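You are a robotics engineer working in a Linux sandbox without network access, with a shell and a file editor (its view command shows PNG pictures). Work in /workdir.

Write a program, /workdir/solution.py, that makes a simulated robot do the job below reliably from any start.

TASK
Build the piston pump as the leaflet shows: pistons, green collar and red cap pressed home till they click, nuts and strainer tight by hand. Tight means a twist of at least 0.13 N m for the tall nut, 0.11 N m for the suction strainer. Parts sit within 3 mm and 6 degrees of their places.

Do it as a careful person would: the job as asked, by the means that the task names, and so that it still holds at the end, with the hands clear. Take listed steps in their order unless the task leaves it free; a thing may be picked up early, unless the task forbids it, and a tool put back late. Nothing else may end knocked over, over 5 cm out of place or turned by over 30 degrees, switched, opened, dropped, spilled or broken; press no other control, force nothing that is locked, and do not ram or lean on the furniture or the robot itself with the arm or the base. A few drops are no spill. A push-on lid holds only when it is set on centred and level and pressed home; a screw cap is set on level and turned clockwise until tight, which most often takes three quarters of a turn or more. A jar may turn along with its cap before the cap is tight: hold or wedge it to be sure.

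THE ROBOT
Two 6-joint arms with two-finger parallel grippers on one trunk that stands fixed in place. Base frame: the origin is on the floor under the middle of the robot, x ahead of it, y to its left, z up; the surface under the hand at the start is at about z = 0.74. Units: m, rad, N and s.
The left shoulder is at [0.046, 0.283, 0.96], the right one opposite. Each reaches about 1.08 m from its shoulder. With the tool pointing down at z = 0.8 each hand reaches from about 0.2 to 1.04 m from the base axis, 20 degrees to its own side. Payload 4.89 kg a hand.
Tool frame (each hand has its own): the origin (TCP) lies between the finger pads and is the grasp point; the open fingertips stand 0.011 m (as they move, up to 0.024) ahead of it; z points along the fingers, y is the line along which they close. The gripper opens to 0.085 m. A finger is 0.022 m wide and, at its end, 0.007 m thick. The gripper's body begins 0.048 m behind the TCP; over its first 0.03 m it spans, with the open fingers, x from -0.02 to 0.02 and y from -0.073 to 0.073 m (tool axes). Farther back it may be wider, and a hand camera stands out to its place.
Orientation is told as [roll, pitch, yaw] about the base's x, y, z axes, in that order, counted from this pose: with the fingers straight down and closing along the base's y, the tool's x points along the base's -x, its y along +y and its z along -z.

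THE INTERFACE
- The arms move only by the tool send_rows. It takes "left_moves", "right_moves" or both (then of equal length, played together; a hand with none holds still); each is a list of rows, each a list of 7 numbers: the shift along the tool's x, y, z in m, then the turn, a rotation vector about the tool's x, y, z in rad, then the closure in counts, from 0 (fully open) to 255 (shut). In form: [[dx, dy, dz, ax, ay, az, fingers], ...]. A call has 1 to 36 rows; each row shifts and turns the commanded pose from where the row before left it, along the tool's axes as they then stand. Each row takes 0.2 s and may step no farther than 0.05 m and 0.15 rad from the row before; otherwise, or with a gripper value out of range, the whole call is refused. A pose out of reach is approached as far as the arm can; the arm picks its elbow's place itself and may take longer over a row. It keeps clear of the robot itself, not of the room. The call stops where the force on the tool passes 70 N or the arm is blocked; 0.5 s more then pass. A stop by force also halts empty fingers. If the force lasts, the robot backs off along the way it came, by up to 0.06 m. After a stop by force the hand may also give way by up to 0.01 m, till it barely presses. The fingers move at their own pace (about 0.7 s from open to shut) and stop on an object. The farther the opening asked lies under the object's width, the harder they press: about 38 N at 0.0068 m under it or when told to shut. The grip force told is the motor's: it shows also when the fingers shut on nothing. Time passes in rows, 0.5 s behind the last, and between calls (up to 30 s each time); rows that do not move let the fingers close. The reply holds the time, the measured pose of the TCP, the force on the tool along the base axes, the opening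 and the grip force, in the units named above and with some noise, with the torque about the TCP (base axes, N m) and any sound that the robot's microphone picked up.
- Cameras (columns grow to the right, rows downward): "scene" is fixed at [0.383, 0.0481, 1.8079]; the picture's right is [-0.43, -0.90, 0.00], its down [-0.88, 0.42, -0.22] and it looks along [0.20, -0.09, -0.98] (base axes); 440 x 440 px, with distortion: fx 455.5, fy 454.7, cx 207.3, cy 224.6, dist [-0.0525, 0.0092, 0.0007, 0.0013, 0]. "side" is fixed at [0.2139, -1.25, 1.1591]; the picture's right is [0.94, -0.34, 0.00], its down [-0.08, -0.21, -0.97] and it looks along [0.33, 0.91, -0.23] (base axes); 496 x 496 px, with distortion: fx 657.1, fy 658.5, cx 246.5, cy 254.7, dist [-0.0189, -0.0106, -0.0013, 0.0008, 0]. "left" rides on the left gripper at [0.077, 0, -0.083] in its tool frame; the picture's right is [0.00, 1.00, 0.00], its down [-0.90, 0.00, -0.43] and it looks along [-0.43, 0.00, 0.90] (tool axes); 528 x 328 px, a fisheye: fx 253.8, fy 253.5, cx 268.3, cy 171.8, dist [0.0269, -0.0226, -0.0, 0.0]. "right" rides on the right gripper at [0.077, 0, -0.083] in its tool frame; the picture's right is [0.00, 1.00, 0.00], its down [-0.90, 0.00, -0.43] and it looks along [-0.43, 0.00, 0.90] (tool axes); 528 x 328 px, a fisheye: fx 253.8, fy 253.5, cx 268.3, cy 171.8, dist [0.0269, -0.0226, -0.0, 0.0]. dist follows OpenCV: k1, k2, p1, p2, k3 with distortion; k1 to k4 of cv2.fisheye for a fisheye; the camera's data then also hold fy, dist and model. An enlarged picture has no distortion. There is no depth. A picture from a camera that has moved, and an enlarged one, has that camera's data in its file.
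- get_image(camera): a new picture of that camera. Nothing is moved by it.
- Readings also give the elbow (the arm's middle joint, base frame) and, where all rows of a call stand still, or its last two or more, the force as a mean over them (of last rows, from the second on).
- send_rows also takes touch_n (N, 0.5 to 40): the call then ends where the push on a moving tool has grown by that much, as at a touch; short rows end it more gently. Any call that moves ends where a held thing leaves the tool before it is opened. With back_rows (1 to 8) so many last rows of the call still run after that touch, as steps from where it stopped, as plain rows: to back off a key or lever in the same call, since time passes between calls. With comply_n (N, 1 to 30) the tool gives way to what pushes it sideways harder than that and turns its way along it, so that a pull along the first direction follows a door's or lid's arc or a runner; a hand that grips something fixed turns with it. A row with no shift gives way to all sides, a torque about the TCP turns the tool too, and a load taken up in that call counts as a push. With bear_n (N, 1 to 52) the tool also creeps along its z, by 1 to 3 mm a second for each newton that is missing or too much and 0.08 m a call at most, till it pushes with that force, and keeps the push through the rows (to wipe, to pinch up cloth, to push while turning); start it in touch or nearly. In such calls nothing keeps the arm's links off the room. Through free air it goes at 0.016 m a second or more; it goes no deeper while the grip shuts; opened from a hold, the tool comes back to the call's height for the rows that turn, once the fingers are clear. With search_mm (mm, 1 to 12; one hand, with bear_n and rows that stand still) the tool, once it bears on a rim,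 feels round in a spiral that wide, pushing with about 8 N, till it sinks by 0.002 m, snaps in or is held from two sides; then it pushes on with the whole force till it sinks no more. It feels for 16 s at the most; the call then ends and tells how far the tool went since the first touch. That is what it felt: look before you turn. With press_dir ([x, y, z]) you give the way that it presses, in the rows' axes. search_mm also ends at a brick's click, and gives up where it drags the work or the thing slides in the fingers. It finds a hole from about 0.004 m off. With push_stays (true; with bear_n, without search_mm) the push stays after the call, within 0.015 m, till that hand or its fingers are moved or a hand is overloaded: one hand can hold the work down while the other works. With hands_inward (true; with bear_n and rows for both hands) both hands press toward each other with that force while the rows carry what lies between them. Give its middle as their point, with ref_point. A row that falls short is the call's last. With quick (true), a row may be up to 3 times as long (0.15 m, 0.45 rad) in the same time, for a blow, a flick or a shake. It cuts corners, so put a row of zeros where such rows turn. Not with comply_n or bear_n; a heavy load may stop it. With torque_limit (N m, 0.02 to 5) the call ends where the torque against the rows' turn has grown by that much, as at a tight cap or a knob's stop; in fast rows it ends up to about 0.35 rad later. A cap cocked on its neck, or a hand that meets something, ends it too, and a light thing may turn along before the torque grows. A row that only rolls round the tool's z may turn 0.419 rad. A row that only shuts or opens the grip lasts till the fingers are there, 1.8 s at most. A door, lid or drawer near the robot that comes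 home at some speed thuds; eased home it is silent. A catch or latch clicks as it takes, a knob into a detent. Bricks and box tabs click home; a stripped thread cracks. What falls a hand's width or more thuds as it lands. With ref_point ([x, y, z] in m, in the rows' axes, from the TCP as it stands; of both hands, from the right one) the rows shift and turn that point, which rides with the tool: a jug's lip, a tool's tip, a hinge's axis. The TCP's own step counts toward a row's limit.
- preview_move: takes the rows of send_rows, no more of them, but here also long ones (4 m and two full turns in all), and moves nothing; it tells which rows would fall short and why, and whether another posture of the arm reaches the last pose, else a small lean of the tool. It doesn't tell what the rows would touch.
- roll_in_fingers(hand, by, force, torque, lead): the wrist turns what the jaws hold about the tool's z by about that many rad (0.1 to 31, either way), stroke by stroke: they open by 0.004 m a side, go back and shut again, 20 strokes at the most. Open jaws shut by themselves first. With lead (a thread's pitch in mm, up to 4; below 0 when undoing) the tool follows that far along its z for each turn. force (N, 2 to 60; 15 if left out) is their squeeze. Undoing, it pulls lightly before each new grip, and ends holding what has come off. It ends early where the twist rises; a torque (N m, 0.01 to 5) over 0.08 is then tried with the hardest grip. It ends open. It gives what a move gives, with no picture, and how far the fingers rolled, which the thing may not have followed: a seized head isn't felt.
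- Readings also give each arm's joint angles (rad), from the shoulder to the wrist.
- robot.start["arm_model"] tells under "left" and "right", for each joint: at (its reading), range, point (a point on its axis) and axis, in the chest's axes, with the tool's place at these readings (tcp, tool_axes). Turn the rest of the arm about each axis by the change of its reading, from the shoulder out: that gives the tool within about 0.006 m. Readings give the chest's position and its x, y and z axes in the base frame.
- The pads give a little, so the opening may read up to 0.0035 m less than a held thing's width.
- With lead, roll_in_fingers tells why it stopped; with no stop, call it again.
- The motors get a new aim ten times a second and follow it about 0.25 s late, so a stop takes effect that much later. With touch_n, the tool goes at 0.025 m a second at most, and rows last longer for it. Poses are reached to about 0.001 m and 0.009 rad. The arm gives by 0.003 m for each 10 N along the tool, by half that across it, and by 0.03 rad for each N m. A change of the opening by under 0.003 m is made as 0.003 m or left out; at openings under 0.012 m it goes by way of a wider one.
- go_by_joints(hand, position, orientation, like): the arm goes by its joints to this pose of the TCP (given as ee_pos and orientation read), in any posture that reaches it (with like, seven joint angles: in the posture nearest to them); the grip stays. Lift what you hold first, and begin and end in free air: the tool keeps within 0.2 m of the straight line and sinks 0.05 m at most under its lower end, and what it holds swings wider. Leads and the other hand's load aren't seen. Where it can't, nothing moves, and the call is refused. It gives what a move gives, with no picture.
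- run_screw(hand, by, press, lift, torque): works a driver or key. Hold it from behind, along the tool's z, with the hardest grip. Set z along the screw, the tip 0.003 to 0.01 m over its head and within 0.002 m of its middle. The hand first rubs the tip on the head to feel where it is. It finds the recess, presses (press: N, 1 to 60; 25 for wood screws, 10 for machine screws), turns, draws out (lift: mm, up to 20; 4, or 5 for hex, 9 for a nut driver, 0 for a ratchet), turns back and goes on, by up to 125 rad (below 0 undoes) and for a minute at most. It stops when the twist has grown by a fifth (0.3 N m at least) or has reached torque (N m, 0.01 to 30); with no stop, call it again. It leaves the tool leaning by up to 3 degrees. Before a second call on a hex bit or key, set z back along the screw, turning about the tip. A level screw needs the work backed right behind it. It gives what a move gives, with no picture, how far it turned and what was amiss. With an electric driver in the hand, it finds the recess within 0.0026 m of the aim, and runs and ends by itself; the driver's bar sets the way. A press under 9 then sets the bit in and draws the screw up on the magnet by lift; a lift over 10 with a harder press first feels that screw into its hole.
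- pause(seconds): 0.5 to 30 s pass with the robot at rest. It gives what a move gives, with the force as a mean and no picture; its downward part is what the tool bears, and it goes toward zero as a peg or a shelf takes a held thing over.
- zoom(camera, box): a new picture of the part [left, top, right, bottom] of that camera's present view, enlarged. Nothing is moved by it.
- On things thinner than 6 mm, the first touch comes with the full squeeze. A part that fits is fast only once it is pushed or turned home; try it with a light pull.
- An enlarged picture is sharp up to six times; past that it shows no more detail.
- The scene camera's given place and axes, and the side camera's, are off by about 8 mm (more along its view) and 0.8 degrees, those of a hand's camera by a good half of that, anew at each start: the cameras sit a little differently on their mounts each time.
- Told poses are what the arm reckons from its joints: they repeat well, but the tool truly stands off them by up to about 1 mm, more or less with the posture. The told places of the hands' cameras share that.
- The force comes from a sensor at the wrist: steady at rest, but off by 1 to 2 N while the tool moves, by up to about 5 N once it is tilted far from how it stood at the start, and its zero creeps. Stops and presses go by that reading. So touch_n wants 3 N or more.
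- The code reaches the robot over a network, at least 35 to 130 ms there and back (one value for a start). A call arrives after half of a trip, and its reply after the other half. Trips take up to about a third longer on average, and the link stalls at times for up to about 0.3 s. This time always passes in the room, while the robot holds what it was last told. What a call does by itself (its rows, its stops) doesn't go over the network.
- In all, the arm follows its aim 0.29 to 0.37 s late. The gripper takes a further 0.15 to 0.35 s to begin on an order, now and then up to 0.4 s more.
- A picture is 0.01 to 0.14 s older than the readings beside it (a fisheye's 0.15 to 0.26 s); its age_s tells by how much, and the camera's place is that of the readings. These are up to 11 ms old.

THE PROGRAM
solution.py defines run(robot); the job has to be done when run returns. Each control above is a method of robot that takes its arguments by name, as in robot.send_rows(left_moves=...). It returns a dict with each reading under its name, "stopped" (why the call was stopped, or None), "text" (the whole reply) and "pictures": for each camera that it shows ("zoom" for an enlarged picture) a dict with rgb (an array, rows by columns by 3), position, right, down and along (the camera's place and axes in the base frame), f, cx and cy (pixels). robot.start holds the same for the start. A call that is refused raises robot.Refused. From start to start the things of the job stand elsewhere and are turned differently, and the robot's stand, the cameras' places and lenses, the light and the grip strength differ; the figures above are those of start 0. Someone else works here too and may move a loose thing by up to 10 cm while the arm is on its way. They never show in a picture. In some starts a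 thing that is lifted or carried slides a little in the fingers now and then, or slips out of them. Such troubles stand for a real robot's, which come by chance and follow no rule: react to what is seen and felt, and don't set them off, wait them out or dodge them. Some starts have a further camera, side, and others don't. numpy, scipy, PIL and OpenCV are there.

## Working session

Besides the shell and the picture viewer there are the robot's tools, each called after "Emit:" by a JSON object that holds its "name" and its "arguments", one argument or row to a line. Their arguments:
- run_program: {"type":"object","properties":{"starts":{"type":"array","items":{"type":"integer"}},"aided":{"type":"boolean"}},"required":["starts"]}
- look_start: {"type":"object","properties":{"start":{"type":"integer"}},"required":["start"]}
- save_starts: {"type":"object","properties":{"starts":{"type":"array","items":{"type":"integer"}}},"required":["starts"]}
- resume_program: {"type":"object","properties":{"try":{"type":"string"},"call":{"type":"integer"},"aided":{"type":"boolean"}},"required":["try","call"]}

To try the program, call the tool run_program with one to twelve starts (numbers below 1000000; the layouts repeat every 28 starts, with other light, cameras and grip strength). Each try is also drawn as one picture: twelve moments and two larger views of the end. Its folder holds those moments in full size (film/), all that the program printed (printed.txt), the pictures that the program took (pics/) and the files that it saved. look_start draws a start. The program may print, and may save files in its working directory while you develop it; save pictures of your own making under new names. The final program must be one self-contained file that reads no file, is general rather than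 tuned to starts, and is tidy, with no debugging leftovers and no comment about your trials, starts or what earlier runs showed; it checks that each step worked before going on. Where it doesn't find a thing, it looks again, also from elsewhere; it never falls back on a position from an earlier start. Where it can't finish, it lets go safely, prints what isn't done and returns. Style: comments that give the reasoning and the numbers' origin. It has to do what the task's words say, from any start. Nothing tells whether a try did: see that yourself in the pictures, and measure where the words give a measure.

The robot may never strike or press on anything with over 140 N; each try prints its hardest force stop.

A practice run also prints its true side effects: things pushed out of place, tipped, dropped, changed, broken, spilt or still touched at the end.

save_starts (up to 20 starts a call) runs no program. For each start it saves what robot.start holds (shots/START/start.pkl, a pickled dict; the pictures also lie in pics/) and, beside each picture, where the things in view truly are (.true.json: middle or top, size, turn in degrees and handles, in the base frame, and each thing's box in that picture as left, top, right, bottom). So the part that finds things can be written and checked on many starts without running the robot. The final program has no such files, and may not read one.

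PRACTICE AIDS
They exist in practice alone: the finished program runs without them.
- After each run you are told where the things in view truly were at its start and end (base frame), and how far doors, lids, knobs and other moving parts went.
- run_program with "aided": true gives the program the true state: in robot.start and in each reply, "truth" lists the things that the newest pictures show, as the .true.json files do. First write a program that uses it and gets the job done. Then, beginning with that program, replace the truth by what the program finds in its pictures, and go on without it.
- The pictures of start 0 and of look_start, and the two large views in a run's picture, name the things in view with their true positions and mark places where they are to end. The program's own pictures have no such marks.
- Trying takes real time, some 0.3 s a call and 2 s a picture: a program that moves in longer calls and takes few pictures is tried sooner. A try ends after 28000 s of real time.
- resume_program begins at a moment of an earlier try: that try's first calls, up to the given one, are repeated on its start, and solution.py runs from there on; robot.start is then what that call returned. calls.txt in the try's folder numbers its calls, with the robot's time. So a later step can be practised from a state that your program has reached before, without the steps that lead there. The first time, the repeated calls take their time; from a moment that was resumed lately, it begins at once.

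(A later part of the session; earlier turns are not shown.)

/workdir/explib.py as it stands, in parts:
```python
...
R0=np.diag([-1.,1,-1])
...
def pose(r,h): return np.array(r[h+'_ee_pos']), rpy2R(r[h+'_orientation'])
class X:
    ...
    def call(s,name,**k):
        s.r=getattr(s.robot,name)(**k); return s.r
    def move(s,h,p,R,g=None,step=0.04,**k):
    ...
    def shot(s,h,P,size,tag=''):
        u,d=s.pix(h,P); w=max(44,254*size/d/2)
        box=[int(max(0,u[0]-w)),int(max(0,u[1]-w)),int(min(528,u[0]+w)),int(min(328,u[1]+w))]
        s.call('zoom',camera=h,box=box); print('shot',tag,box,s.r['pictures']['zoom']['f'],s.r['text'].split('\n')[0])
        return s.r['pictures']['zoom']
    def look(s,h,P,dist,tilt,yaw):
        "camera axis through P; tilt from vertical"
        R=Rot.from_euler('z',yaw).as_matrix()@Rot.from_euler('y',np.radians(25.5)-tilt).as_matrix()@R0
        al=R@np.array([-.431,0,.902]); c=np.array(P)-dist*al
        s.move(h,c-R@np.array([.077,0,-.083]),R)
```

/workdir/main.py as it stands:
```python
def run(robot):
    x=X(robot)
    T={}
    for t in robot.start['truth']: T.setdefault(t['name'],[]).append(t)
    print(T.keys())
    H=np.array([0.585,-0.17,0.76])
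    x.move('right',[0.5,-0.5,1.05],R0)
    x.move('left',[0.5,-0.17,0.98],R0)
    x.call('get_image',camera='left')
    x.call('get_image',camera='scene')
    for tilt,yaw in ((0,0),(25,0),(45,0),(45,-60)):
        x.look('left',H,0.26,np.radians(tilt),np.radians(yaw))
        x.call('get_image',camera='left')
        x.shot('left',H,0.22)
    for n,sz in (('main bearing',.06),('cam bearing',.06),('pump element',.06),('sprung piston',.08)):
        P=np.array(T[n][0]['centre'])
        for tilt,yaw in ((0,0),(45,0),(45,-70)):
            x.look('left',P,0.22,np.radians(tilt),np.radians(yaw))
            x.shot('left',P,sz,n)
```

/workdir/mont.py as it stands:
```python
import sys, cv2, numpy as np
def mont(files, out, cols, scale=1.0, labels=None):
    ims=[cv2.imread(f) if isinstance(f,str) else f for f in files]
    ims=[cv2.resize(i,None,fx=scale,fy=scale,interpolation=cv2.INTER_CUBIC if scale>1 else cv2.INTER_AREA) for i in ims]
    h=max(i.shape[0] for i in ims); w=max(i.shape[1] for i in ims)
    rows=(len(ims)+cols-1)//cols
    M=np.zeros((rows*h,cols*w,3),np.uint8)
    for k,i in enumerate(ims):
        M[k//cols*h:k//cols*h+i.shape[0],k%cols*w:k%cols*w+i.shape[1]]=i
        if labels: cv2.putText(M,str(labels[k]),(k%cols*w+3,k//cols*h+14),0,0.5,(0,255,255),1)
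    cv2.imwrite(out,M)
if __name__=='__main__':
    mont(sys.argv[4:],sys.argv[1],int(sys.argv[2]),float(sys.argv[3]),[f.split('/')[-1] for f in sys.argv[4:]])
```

Emit:
{"name": "run_program", "arguments": {
  "starts": [2],
  "aided": true
}}

```text
start 2: the program crashed; ended at 4 s after 4 calls; force stops 0; side effects: none; picture: runs/005_start2/film.png
truly, at the start (base frame, m): main bearing middle [0.569, 0.02, 0.746], turned 134.0 degrees; camshaft middle [0.72, -0.091, 0.772], turned 71.0 degrees; cam bearing middle [0.49, 0.149, 0.747], turned -120.0 degrees; pump element middle [0.475, 0.002, 0.753], turned 147.0 degrees; transfer tube middle [0.471, -0.556, 0.755], turned 55.0 degrees; pump element middle [0.617, 0.105, 0.753], turned -178.0 degrees; transfer tube middle [0.432, -0.153, 0.755], turned 174.0 degrees; pump element middle [0.488, 0.067, 0.753], turned 174.0 degrees; transfer tube middle [0.516, -0.406, 0.755], turned -56.0 degrees; collector ring middle [0.727, -0.55, 0.755], turned -159.0 degrees; sprung piston middle [0.685, 0.116, 0.758], turned -90.0 degrees; tall nut middle [0.568, -0.331, 0.767], turned -94.0 degrees; sprung piston middle [0.685, 0.07, 0.758], turned -90.0 degrees; tall nut middle [0.602, -0.425, 0.762], turned -82.0 degrees; sprung piston middle [0.685, 0.024, 0.758], turned -90.0 degrees; tall nut middle [0.594, -0.386, 0.762], turned -110.0 degrees
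truly, at the end (base frame, m): main bearing middle [0.569, 0.02, 0.746], turned 134.0 degrees; camshaft middle [0.72, -0.091, 0.772], turned 71.0 degrees; cam bearing middle [0.49, 0.149, 0.747], turned -120.0 degrees; pump element middle [0.475, 0.002, 0.753], turned 147.0 degrees; transfer tube middle [0.471, -0.556, 0.755], turned 55.0 degrees; pump element middle [0.617, 0.105, 0.753], turned -178.0 degrees; transfer tube middle [0.432, -0.153, 0.755], turned 174.0 degrees; pump element middle [0.488, 0.067, 0.753], turned 174.0 degrees; transfer tube middle [0.516, -0.406, 0.755], turned -56.0 degrees; collector ring middle [0.727, -0.55, 0.755], turned -159.0 degrees; sprung piston middle [0.685, 0.116, 0.758], turned -90.0 degrees; tall nut middle [0.568, -0.331, 0.767], turned -94.0 degrees; sprung piston middle [0.685, 0.07, 0.758], turned -90.0 degrees; tall nut middle [0.602, -0.425, 0.762], turned -82.0 degrees; sprung piston middle [0.685, 0.024, 0.758], turned -90.0 degrees; tall nut middle [0.594, -0.386, 0.762], turned -110.0 degrees
dict_keys(['main bearing', 'camshaft', 'cam bearing', 'pump element', 'transfer tube', 'collector ring', 'sprung piston', 'tall nut'])
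move right [ 0.5  -0.5   1.05] err mm [-0.7 -0.1 -0.5] [ 0.002 -0.004  0.   ] None 1.5
move left [ 0.5  -0.17  0.98] err mm [-0.3  0.   0.2] [0.002 0.    0.   ] None 3.8
Traceback (most recent call last):
  File "solution.py", line 50, in run
    x.look('left',H,0.26,np.radians(tilt),np.radians(yaw))
    ~~~~~~^^^^^^^^^^^^^^^^^^^^^^^^^^^^^^^^^^^^^^^^^^^^^^^^
  File "solution.py", line 38, in look
    s.move(h,c-R@np.array([.077,0,-.083]),R)
    ~~~~~~^^^^^^^^^^^^^^^^^^^^^^^^^^^^^^^^^^
  File "solution.py", line 12, in move
    p0,Ra=pose(s.r,h); p=np.array(p,float)
          ~~~~^^^^^^^
  File "solution.py", line 5, in pose
    def pose(r,h): return np.array(r[h+'_ee_pos']), rpy2R(r[h+'_orientation'])
                                   ~^^^^^^^^^^^^^
KeyError: 'left_ee_pos'
```

```bash
cd /workdir; python3 - <<'E'
s=open('explib.py').read()
s=s.replace("s.r=getattr(s.robot,name)(**k); return s.r","r=getattr(s.robot,name)(**k); s.r={**s.r,**r}; return s.r")
open('explib.py','w').write(s)
E
cat explib.py main.py > solution.py
```

```text
(no output)
```

Emit:
{"name": "run_program", "arguments": {
  "starts": [2],
  "aided": true
}}

```text
start 2: the program ran to its end; ended at 42 s after 40 calls; force stops 0; side effects: none; picture: runs/006_start2/film.png
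truly, at the start (base frame, m): main bearing middle [0.569, 0.02, 0.746], turned 134.0 degrees; camshaft middle [0.72, -0.091, 0.772], turned 71.0 degrees; cam bearing middle [0.49, 0.149, 0.747], turned -120.0 degrees; pump element middle [0.475, 0.002, 0.753], turned 147.0 degrees; transfer tube middle [0.471, -0.556, 0.755], turned 55.0 degrees; pump element middle [0.617, 0.105, 0.753], turned -178.0 degrees; transfer tube middle [0.432, -0.153, 0.755], turned 174.0 degrees; pump element middle [0.488, 0.067, 0.753], turned 174.0 degrees; transfer tube middle [0.516, -0.406, 0.755], turned -56.0 degrees; collector ring middle [0.727, -0.55, 0.755], turned -159.0 degrees; sprung piston middle [0.685, 0.116, 0.758], turned -90.0 degrees; tall nut middle [0.568, -0.331, 0.767], turned -94.0 degrees; sprung piston middle [0.685, 0.07, 0.758], turned -90.0 degrees; tall nut middle [0.602, -0.425, 0.762], turned -82.0 degrees; sprung piston middle [0.685, 0.024, 0.758], turned -90.0 degrees; tall nut middle [0.594, -0.386, 0.762], turned -110.0 degrees
truly, at the end (base frame, m): main bearing middle [0.569, 0.02, 0.746], turned 134.0 degrees; camshaft middle [0.72, -0.091, 0.772], turned 71.0 degrees; cam bearing middle [0.49, 0.149, 0.747], turned -120.0 degrees; pump element middle [0.475, 0.002, 0.753], turned 147.0 degrees; transfer tube middle [0.471, -0.556, 0.755], turned 55.0 degrees; pump element middle [0.617, 0.105, 0.753], turned -178.0 degrees; transfer tube middle [0.432, -0.153, 0.755], turned 174.0 degrees; pump element middle [0.488, 0.067, 0.753], turned 174.0 degrees; transfer tube middle [0.516, -0.406, 0.755], turned -56.0 degrees; collector ring middle [0.727, -0.55, 0.755], turned -159.0 degrees; sprung piston middle [0.685, 0.116, 0.758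], turned -90.0 degrees; tall nut middle [0.568, -0.331, 0.767], turned -94.0 degrees; sprung piston middle [0.685, 0.07, 0.758], turned -90.0 degrees; tall nut middle [0.602, -0.425, 0.762], turned -82.0 degrees; sprung piston middle [0.685, 0.024, 0.758], turned -90.0 degrees; tall nut middle [0.594, -0.386, 0.762], turned -110.0 degrees
0.7] [-0.0019  0.0013 -0.0007] None 8.3
shot  [161, 64, 375, 279] 551.2 2.17 times; it has an f, cx and cy of its own
move left [ 0.5432 -0.0976  0.8911] err mm [ 0.1 -0.2 -0.1] [ 0.0052 -0.0024 -0.0001] None 10.8
shot  [160, 64, 375, 279] 550.6 2.17 times; it has an f, cx and cy of its own
move left [0.6026 0.02   0.8579] err mm [-0.9  0.6 -0.3] [-0.0018  0.0049  0.0029] None 13.8
shot main bearing [223, 129, 311, 217] 1492.2 5.88 times; it has an f, cx and cy of its own
move left [0.5137 0.02   0.8489] err mm [-0.1 -0.7 -0.8] [-0.0019 -0.0007  0.0023] None 15.7
shot main bearing [225, 128, 313, 216] 1492.2 5.88 times; it has an f, cx and cy of its own
move left [0.5501 0.072  0.8489] err mm [ 0.6  0.3 -0.1] [ 0.     -0.005  -0.0036] None 18.3
shot main bearing [223, 127, 311, 215] 1492.2 5.88 times; it has an f, cx and cy of its own
move left [0.5236 0.149  0.8589] err mm [-0.3 -0.3  1. ] [-0.0018  0.0019 -0.0011] None 21.3
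shot cam bearing [224, 128, 312, 216] 1492.2 5.88 times; it has an f, cx and cy of its own
move left [0.4347 0.149  0.8499] err mm [ 0.  -0.2 -0.7] [0.0028 0.0013 0.003 ] None 23.3
shot cam bearing [224, 128, 312, 216] 1492.2 5.88 times; it has an f, cx and cy of its own
move left [0.4711 0.201  0.8499] err mm [0.1 0.  0.1] [-0.0013  0.0015 -0.0039] None 25.9
shot cam bearing [224, 127, 312, 215] 1492.2 5.88 times; it has an f, cx and cy of its own
move left [0.5086 0.002  0.8649] err mm [0.2 0.  0.3] [ 0.0073 -0.007   0.0056] None 29.1
shot pump element [223, 126, 311, 214] 1492.2 5.88 times; it has an f, cx and cy of its own
move left [0.4197 0.002  0.8559] err mm [ 0.5  0.4 -0.5] [-0.0066  0.0053 -0.0043] None 31.1
shot pump element [224, 128, 312, 216] 1492.2 5.88 times; it has an f, cx and cy of its own
move left [0.4561 0.054  0.8559] err mm [-1.  -0.7  0.2] [ 0.0029 -0.004  -0.0016] None 33.6
shot pump element [225, 127, 313, 215] 1492.2 5.88 times; it has an f, cx and cy of its own
move left [0.7186 0.116  0.8699] err mm [ 0.6  1.1 -1. ] [-0.0036  0.0019  0.0017] None 36.7
shot sprung piston [221, 124, 313, 217] 1410.8 5.56 times; it has an f, cx and cy of its own
move left [0.6297 0.116  0.8609] err mm [-0.1 -0.3  0.2] [0.0019 0.0003 0.0007] None 38.7
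shot sprung piston [222, 125, 314, 217] 1426.3 5.62 times; it has an f, cx and cy of its own
move left [0.6661 0.168  0.8609] err mm [ 0.1 -0.3 -0.5] [-0.0044 -0.0016 -0.0023] None 41.4
shot sprung piston [222, 124, 314, 217] 1410.8 5.56 times; it has an f, cx and cy of its own
```

```bash
cd /workdir; ls runs/006*/pics
```

```text
000_left.json
000_left.png
000_right.json
000_right.png
000_scene.json
000_scene.png
000_side.json
000_side.png
003_left.json
003_left.png
004_scene.json
004_scene.png
006_left.json
006_left.png
007_zoom.json
007_zoom.png
009_left.json
009_left.png
010_zoom.json
010_zoom.png
012_left.json
012_left.png
013_zoom.json
013_zoom.png
016_left.json
016_left.png
017_zoom.json
017_zoom.png
019_zoom.json
019_zoom.png
021_zoom.json
021_zoom.png
024_zoom.json
024_zoom.png
027_zoom.json
027_zoom.png
029_zoom.json
029_zoom.png
031_zoom.json
031_zoom.png
034_zoom.json
034_zoom.png
036_zoom.json
036_zoom.png
038_zoom.json
038_zoom.png
041_zoom.json
041_zoom.png
043_zoom.json
043_zoom.png
045_zoom.json
045_zoom.png
```

```bash
cd /workdir; P=runs/006_start2/pics; python3 mont.py v/a.png 2 1.5 $P/007_zoom.png $P/010_zoom.png $P/013_zoom.png $P/017_zoom.png; python3 mont.py v/b.png 3 1 $(ls $P/*zoom.png | tail -12); cat runs/006_start2/calls.txt | head -20
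```

```text
1 1.5 s send_rows
2 3.6 s send_rows
3 3.7 s get_image
4 3.7 s get_image
5 5.2 s send_rows
6 5.3 s get_image
7 5.4 s zoom
8 6.9 s send_rows
9 7.0 s get_image
10 7.0 s zoom
11 8.3 s send_rows
12 8.4 s get_image
13 8.5 s zoom
14 10.8 s send_rows
15 10.8 s get_image
16 10.9 s zoom
17 13.8 s send_rows
18 13.8 s zoom
19 15.7 s send_rows
20 15.8 s zoom
```

View /workdir/v/a.png

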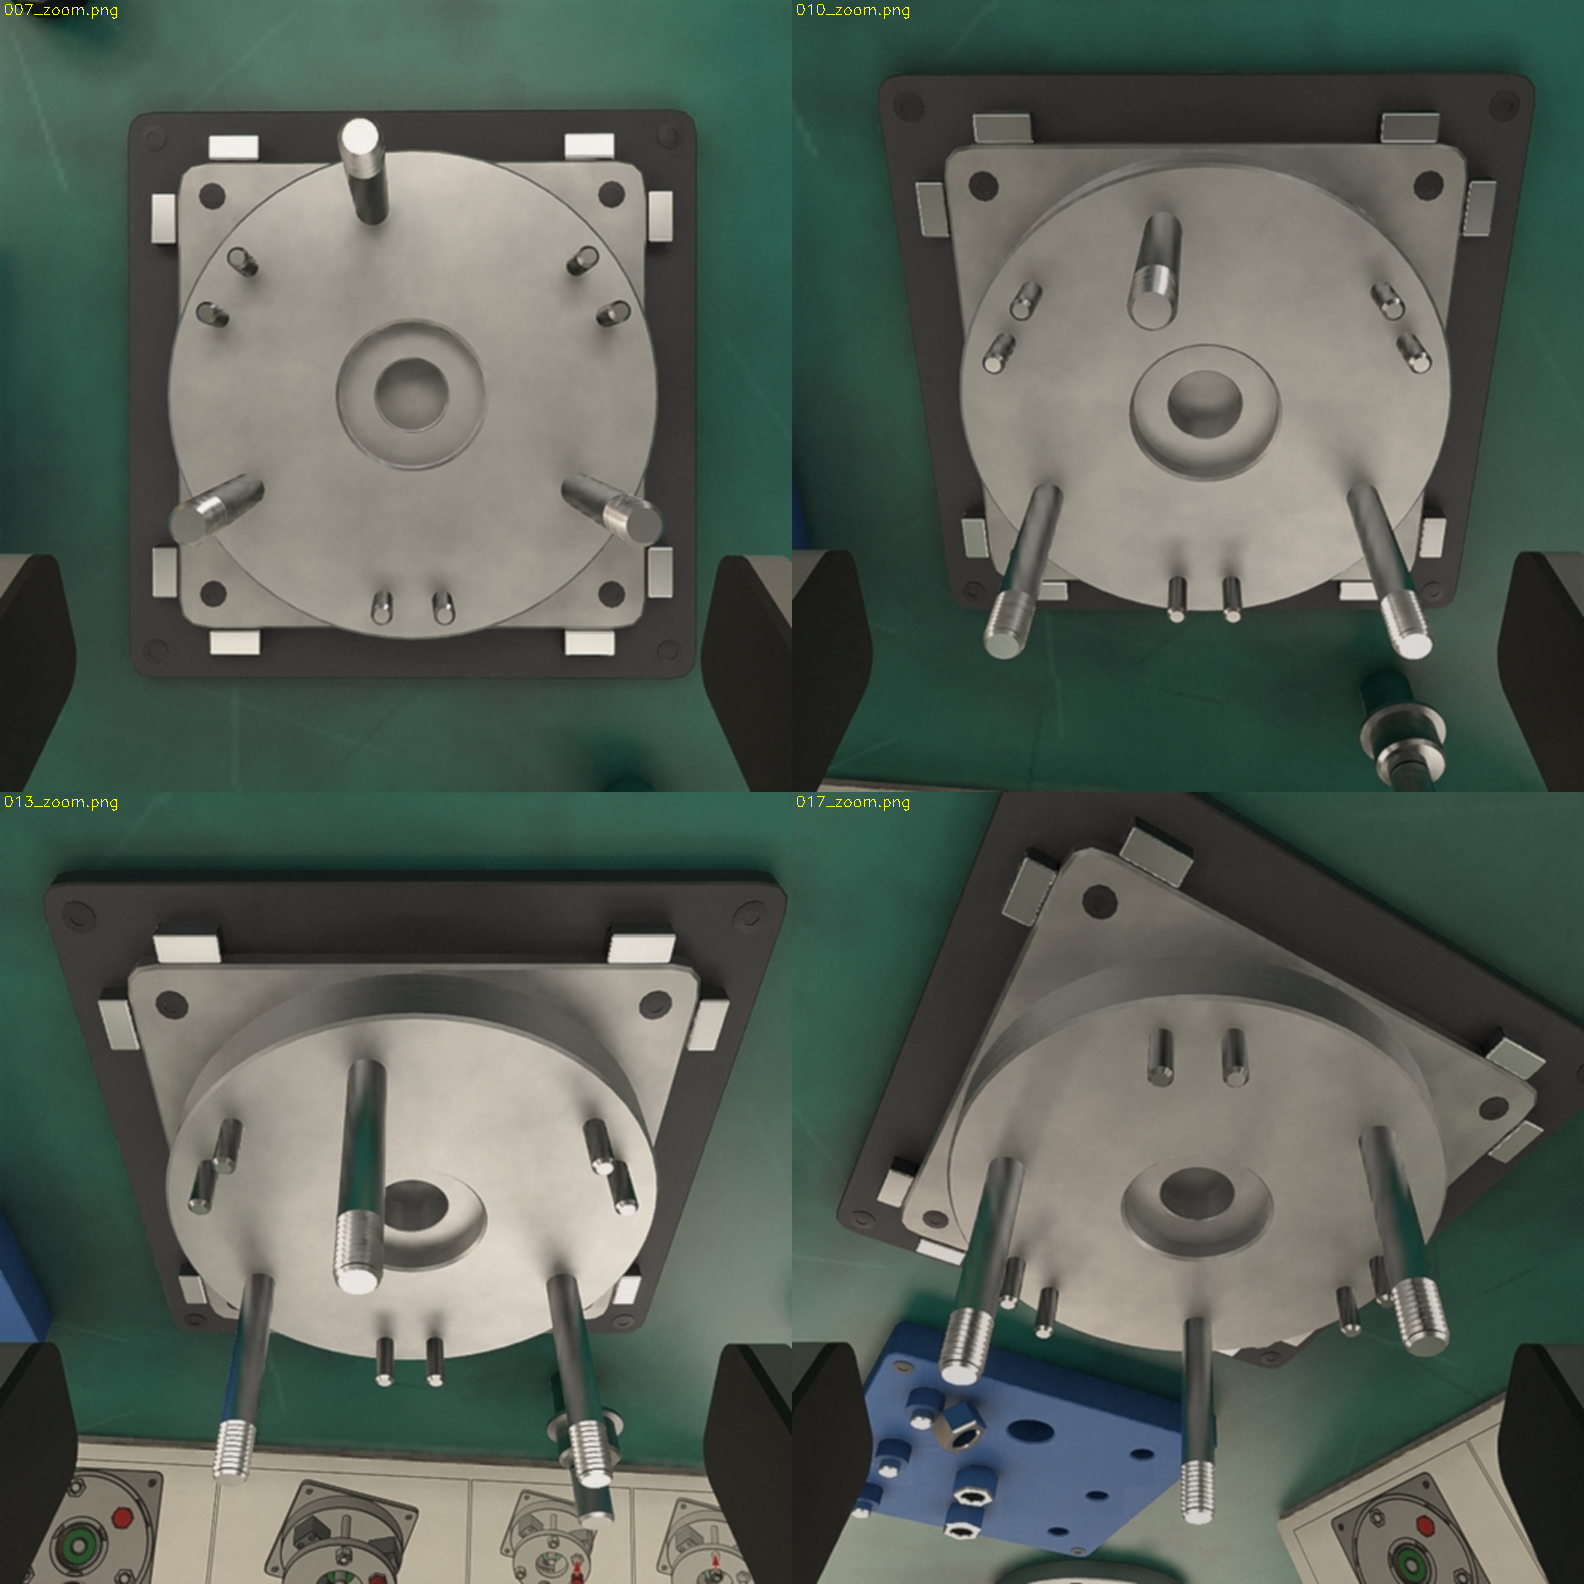

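View /workdir/v/b.png

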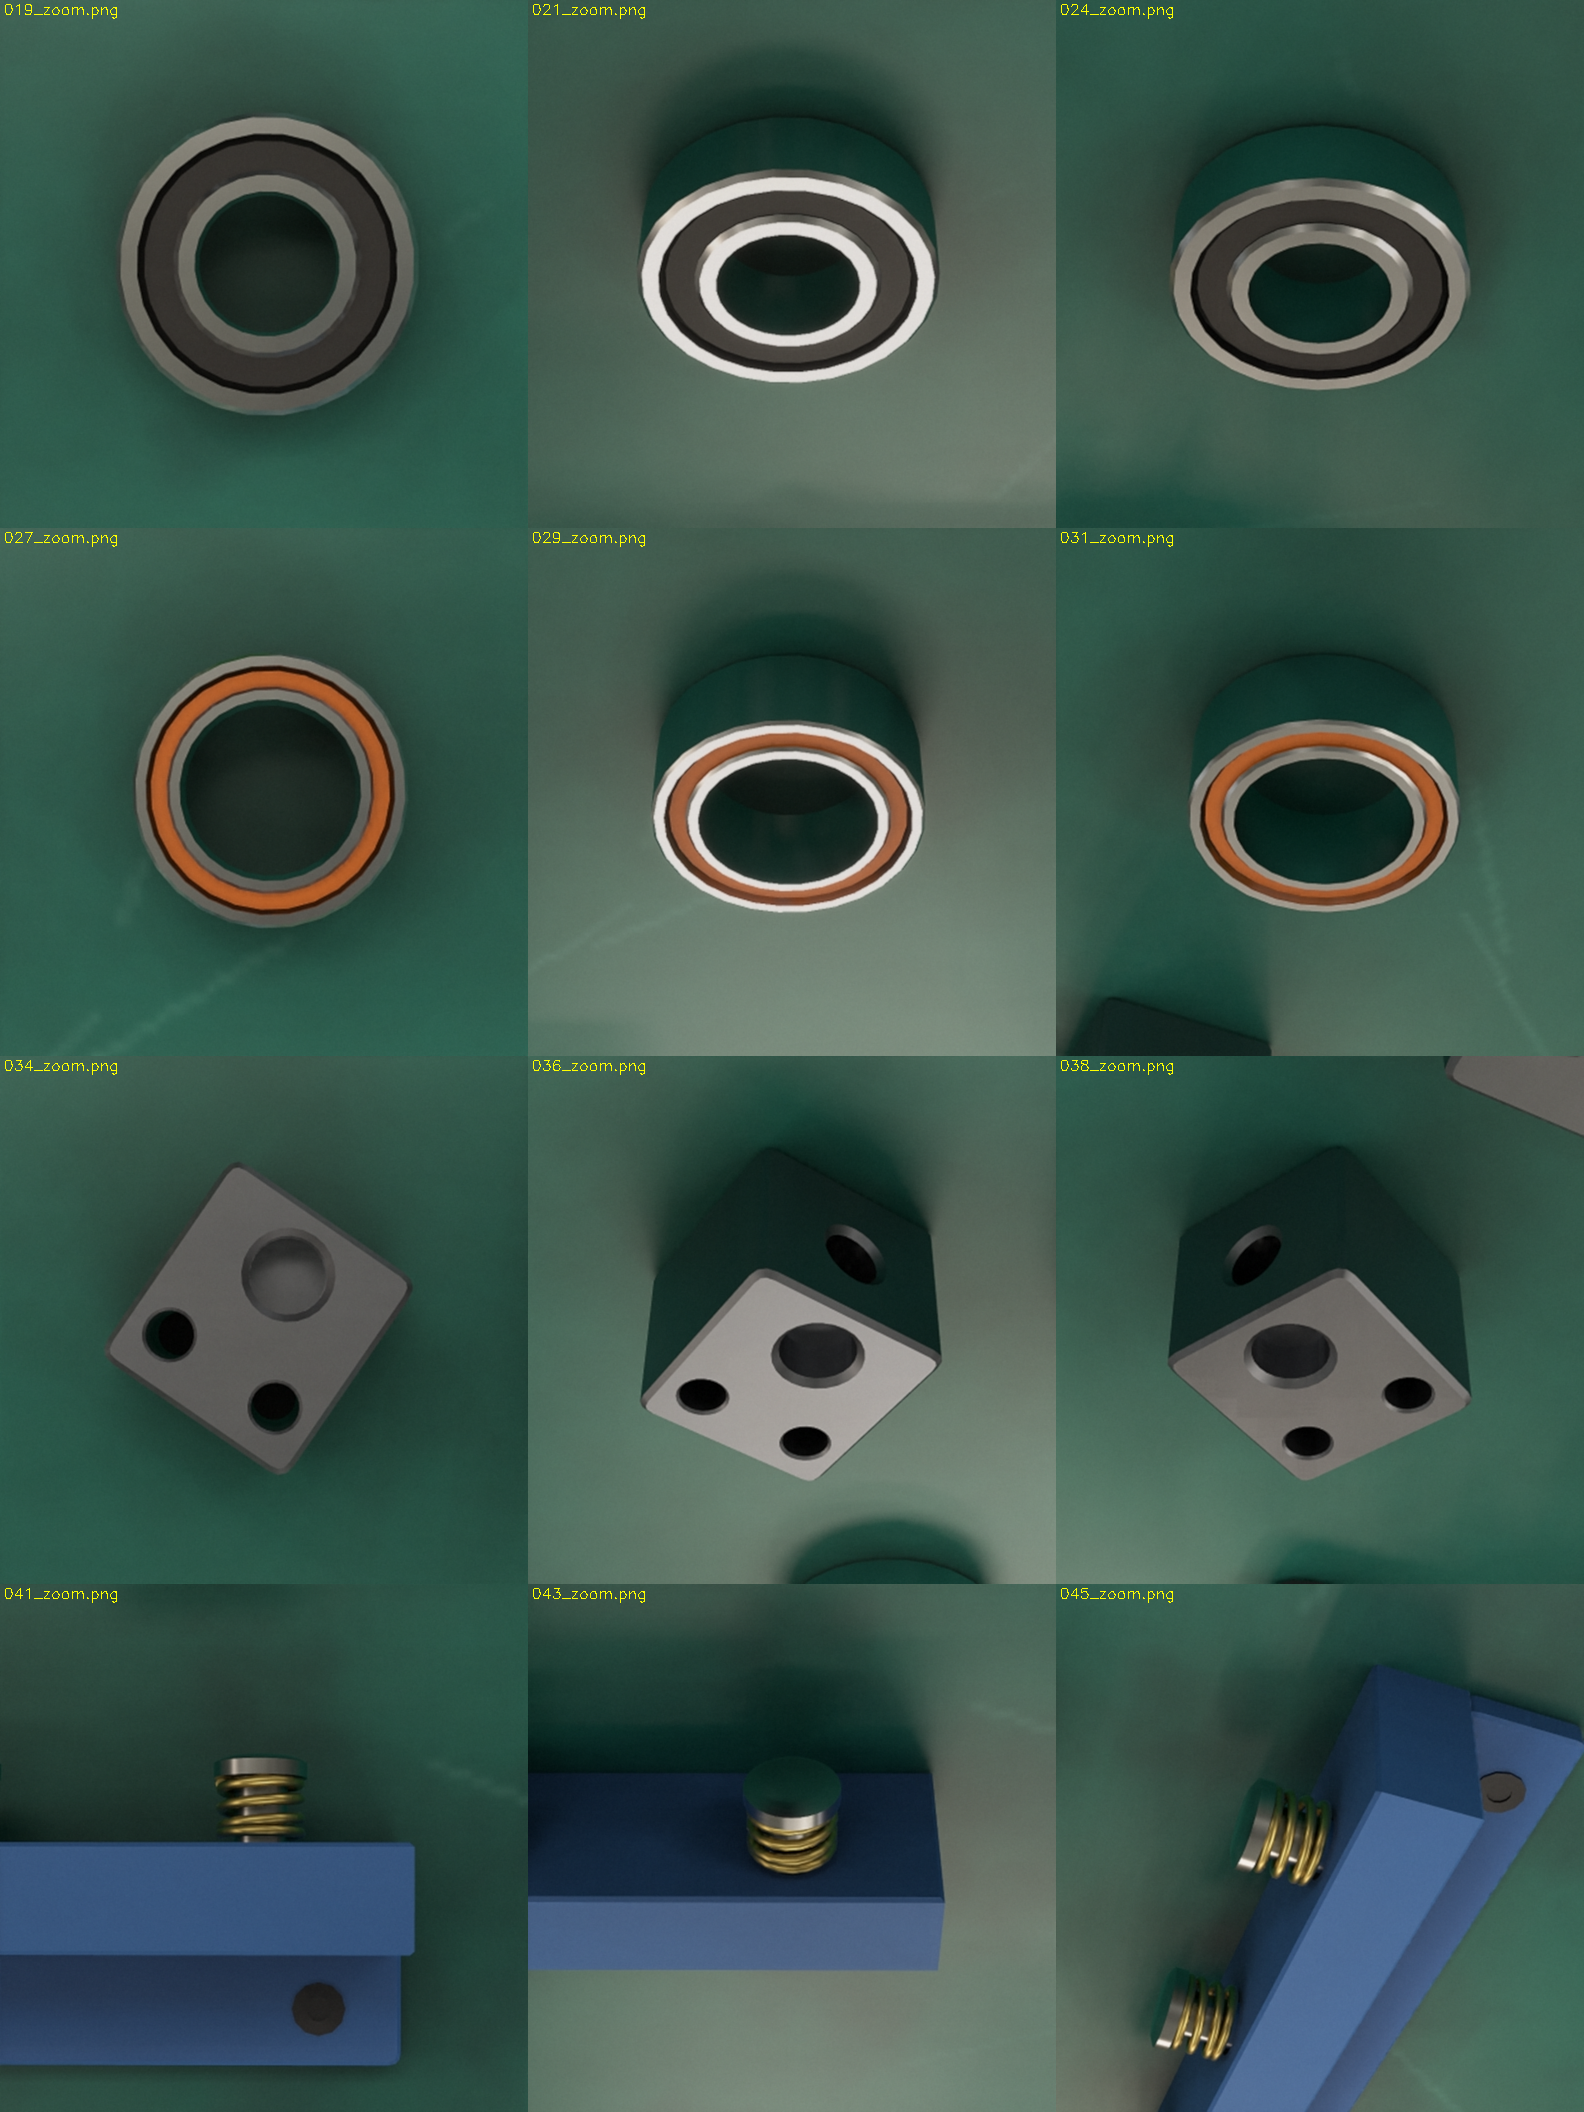

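View /workdir/runs/006_start2/film.png

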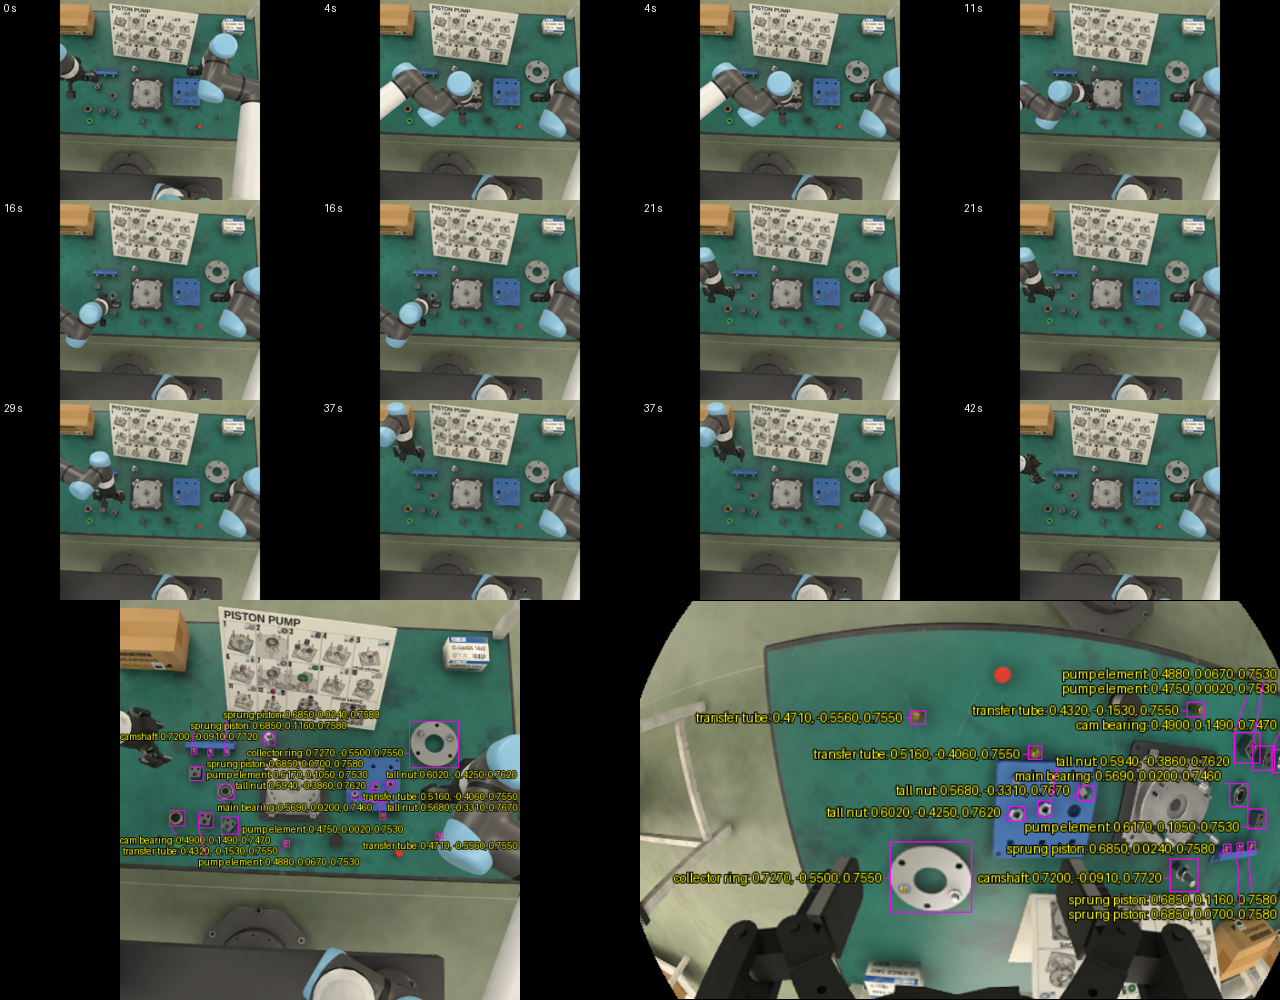

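```bash
cd /workdir; cat > main.py <<'E'
def run(robot):
    x=X(robot)
    T={}
    for t in robot.start['truth']: T.setdefault(t['name'],[]).append(t)
    def sc(u,v,z):
        p=robot.start['pictures']['scene']; d=p['along']+p['right']*(u-p['cx'])/p['f']+p['down']*(v-p['cy'])/p['fy']
        return p['position']+d*(z-p['position'][2])/d[2]
    x.move('left',[0.5,0.3,1.05],R0)
    items=[('camshaft',T['camshaft'][0]['centre'],.08),('tube',[0.471,-0.556,0.755],.06),('ring',T['collector ring'][0]['centre'],.16),
      ('tray',[0.6,-0.38,0.756],.17),('cap',sc(307,279,0.747),.06),('strainer',sc(237,265,0.755),.06)]
    for n,P,sz in items:
        P=np.array(P)
        for tilt,yaw in ((0,0),(45,0),(60,70)):
            if n=='strainer' and yaw: yaw=-10
            if n=='camshaft' and yaw: yaw=0; tilt=25
            x.look('right',P,0.25 if sz>.1 or tilt>50 else .22,np.radians(tilt),np.radians(yaw))
            x.shot('right',P,sz,n)
        x.move('right',pose(x.r,'right')[0]*[1,1,0]+[0,0,.93],R0)
    P=sc(65,266,0.744)
    for tilt,yaw in ((0,0),(45,0),(60,-20)):
        x.look('left',P,.22 if tilt<50 else .25,np.radians(tilt),np.radians(yaw))
        x.shot('left',P,.06,'collar')
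E
cat explib.py main.py > solution.py
```

```text
(no output)
```

Emit:
{"name": "run_program", "arguments": {
  "starts": [2],
  "aided": true
}}

```text
start 2: the program ran to its end; ended at 61 s after 49 calls; force stops 0; side effects: none; picture: runs/007_start2/film.png
truly, at the start (base frame, m): main bearing middle [0.569, 0.02, 0.746], turned 134.0 degrees; camshaft middle [0.72, -0.091, 0.772], turned 71.0 degrees; cam bearing middle [0.49, 0.149, 0.747], turned -120.0 degrees; pump element middle [0.475, 0.002, 0.753], turned 147.0 degrees; transfer tube middle [0.471, -0.556, 0.755], turned 55.0 degrees; pump element middle [0.617, 0.105, 0.753], turned -178.0 degrees; transfer tube middle [0.432, -0.153, 0.755], turned 174.0 degrees; pump element middle [0.488, 0.067, 0.753], turned 174.0 degrees; transfer tube middle [0.516, -0.406, 0.755], turned -56.0 degrees; collector ring middle [0.727, -0.55, 0.755], turned -159.0 degrees; sprung piston middle [0.685, 0.116, 0.758], turned -90.0 degrees; tall nut middle [0.568, -0.331, 0.767], turned -94.0 degrees; sprung piston middle [0.685, 0.07, 0.758], turned -90.0 degrees; tall nut middle [0.602, -0.425, 0.762], turned -82.0 degrees; sprung piston middle [0.685, 0.024, 0.758], turned -90.0 degrees; tall nut middle [0.594, -0.386, 0.762], turned -110.0 degrees
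truly, at the end (base frame, m): main bearing middle [0.569, 0.02, 0.746], turned 134.0 degrees; camshaft middle [0.72, -0.091, 0.772], turned 71.0 degrees; cam bearing middle [0.49, 0.149, 0.747], turned -120.0 degrees; pump element middle [0.475, 0.002, 0.753], turned 147.0 degrees; transfer tube middle [0.471, -0.556, 0.755], turned 55.0 degrees; pump element middle [0.617, 0.105, 0.753], turned -178.0 degrees; transfer tube middle [0.432, -0.153, 0.755], turned 174.0 degrees; pump element middle [0.488, 0.067, 0.753], turned 174.0 degrees; transfer tube middle [0.516, -0.406, 0.755], turned -56.0 degrees; collector ring middle [0.727, -0.55, 0.755], turned -159.0 degrees; sprung piston middle [0.685, 0.116, 0.758], turned -90.0 degrees; tall nut middle [0.568, -0.331, 0.767], turned -94.0 degrees; sprung piston middle [0.685, 0.07, 0.758], turned -90.0 degrees; tall nut middle [0.602, -0.425, 0.762], turned -82.0 degrees; sprung piston middle [0.685, 0.024, 0.758], turned -90.0 degrees; tall nut middle [0.594, -0.386, 0.762], turned -110.0 degrees
 err mm [ 1.  -0.2 -0.8] [-0.003  0.     0.   ] None 30.1
move right [ 0.6336 -0.38    0.8979] err mm [0.2 0.7 0.5] [-0.0018  0.0019 -0.0011] None 32.2
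shot tray [181, 85, 354, 258] 716.6 2.82 times; it has an f, cx and cy of its own
move right [ 0.5234 -0.38    0.8801] err mm [ 0.2 -0.5  0. ] [ 0.0038 -0.0027 -0.0017] None 34.3
shot tray [181, 84, 354, 257] 716.6 2.82 times; it has an f, cx and cy of its own
move right [ 0.5637 -0.4797  0.856 ] err mm [-0.1  0.1  0.5] [ 0.0062  0.0056 -0.0006] None 36.9
shot tray [181, 84, 353, 257] 716.6 2.82 times; it has an f, cx and cy of its own
move right [ 0.5636 -0.4796  0.93  ] err mm [ 0.2  0.7 -0.1] [-0.005 -0.002  0.004] None 39.6
move right [ 0.442  -0.4654  0.8589] err mm [ 0.1  0.6 -0.4] [-0.     -0.0021 -0.002 ] None 41.1
shot cap [223, 127, 311, 215] 1492.2 5.88 times; it has an f, cx and cy of its own
move right [ 0.3531 -0.4654  0.8499] err mm [10.   0.2  1.3] [ 0.0001  0.0943 -0.002 ] None 43.1
shot cap [224, 130, 312, 218] 1492.2 5.88 times; it has an f, cx and cy of its own
move right [ 0.3721 -0.5651  0.847 ] err mm [ 0.1 -0.  -0.1] [-0.0001  0.     -0.0037] None 45.9
shot cap [224, 127, 312, 215] 1492.2 5.88 times; it has an f, cx and cy of its own
move right [ 0.3722 -0.5651  0.93  ] err mm [ 0.2 -0.3  0.4] [-0.005  0.002  0.002] None 48.7
move right [ 0.4663 -0.2974  0.8669] err mm [-0.6  0.9  0.5] [-0.0045 -0.0001  0.0002] None 51.0
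shot strainer [223, 128, 311, 216] 1492.2 5.88 times; it has an f, cx and cy of its own
move right [ 0.3773 -0.2974  0.8579] err mm [-0.2 -0.1  0.2] [ 0.0047 -0.0037  0.0017] None 53.0
shot strainer [223, 127, 311, 215] 1492.2 5.88 times; it has an f, cx and cy of its own
move right [ 0.3282 -0.2789  0.855 ] err mm [ 42.  -15.8   2.8] [0.0286 0.2206 0.1492] None 54.0
shot strainer [222, 128, 310, 216] 1492.2 5.88 times; it has an f, cx and cy of its own
move right [ 0.3702 -0.2947  0.93  ] err mm [-0.1  0.2  0.2] [ 0.002 -0.007 -0.003] None 55.4
move left [0.4443 0.1136 0.8559] err mm [ 0.4 -0.4 -0.7] [ 0.0045 -0.0011 -0.0042] None 57.5
shot collar [223, 127, 311, 215] 1492.2 5.88 times; it has an f, cx and cy of its own
move left [0.3554 0.1136 0.8469] err mm [0.5 0.2 0.9] [-0.0085  0.0033  0.002 ] None 59.5
shot collar [224, 127, 312, 215] 1492.2 5.88 times; it has an f, cx and cy of its own
move left [0.3111 0.1498 0.844 ] err mm [ 4.8 -5.   0.6] [0.0091 0.0298 0.0505] None 61.1
shot collar [222, 128, 310, 216] 1492.2 5.88 times; it has an f, cx and cy of its own
```

```bash
cd /workdir; P=runs/007_start2/pics; python3 mont.py v/a.png 3 1 $(ls $P/*zoom.png | head -12); python3 mont.py v/b.png 3 1 $(ls $P/*zoom.png | tail -9)
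```

```text
(no output)
```

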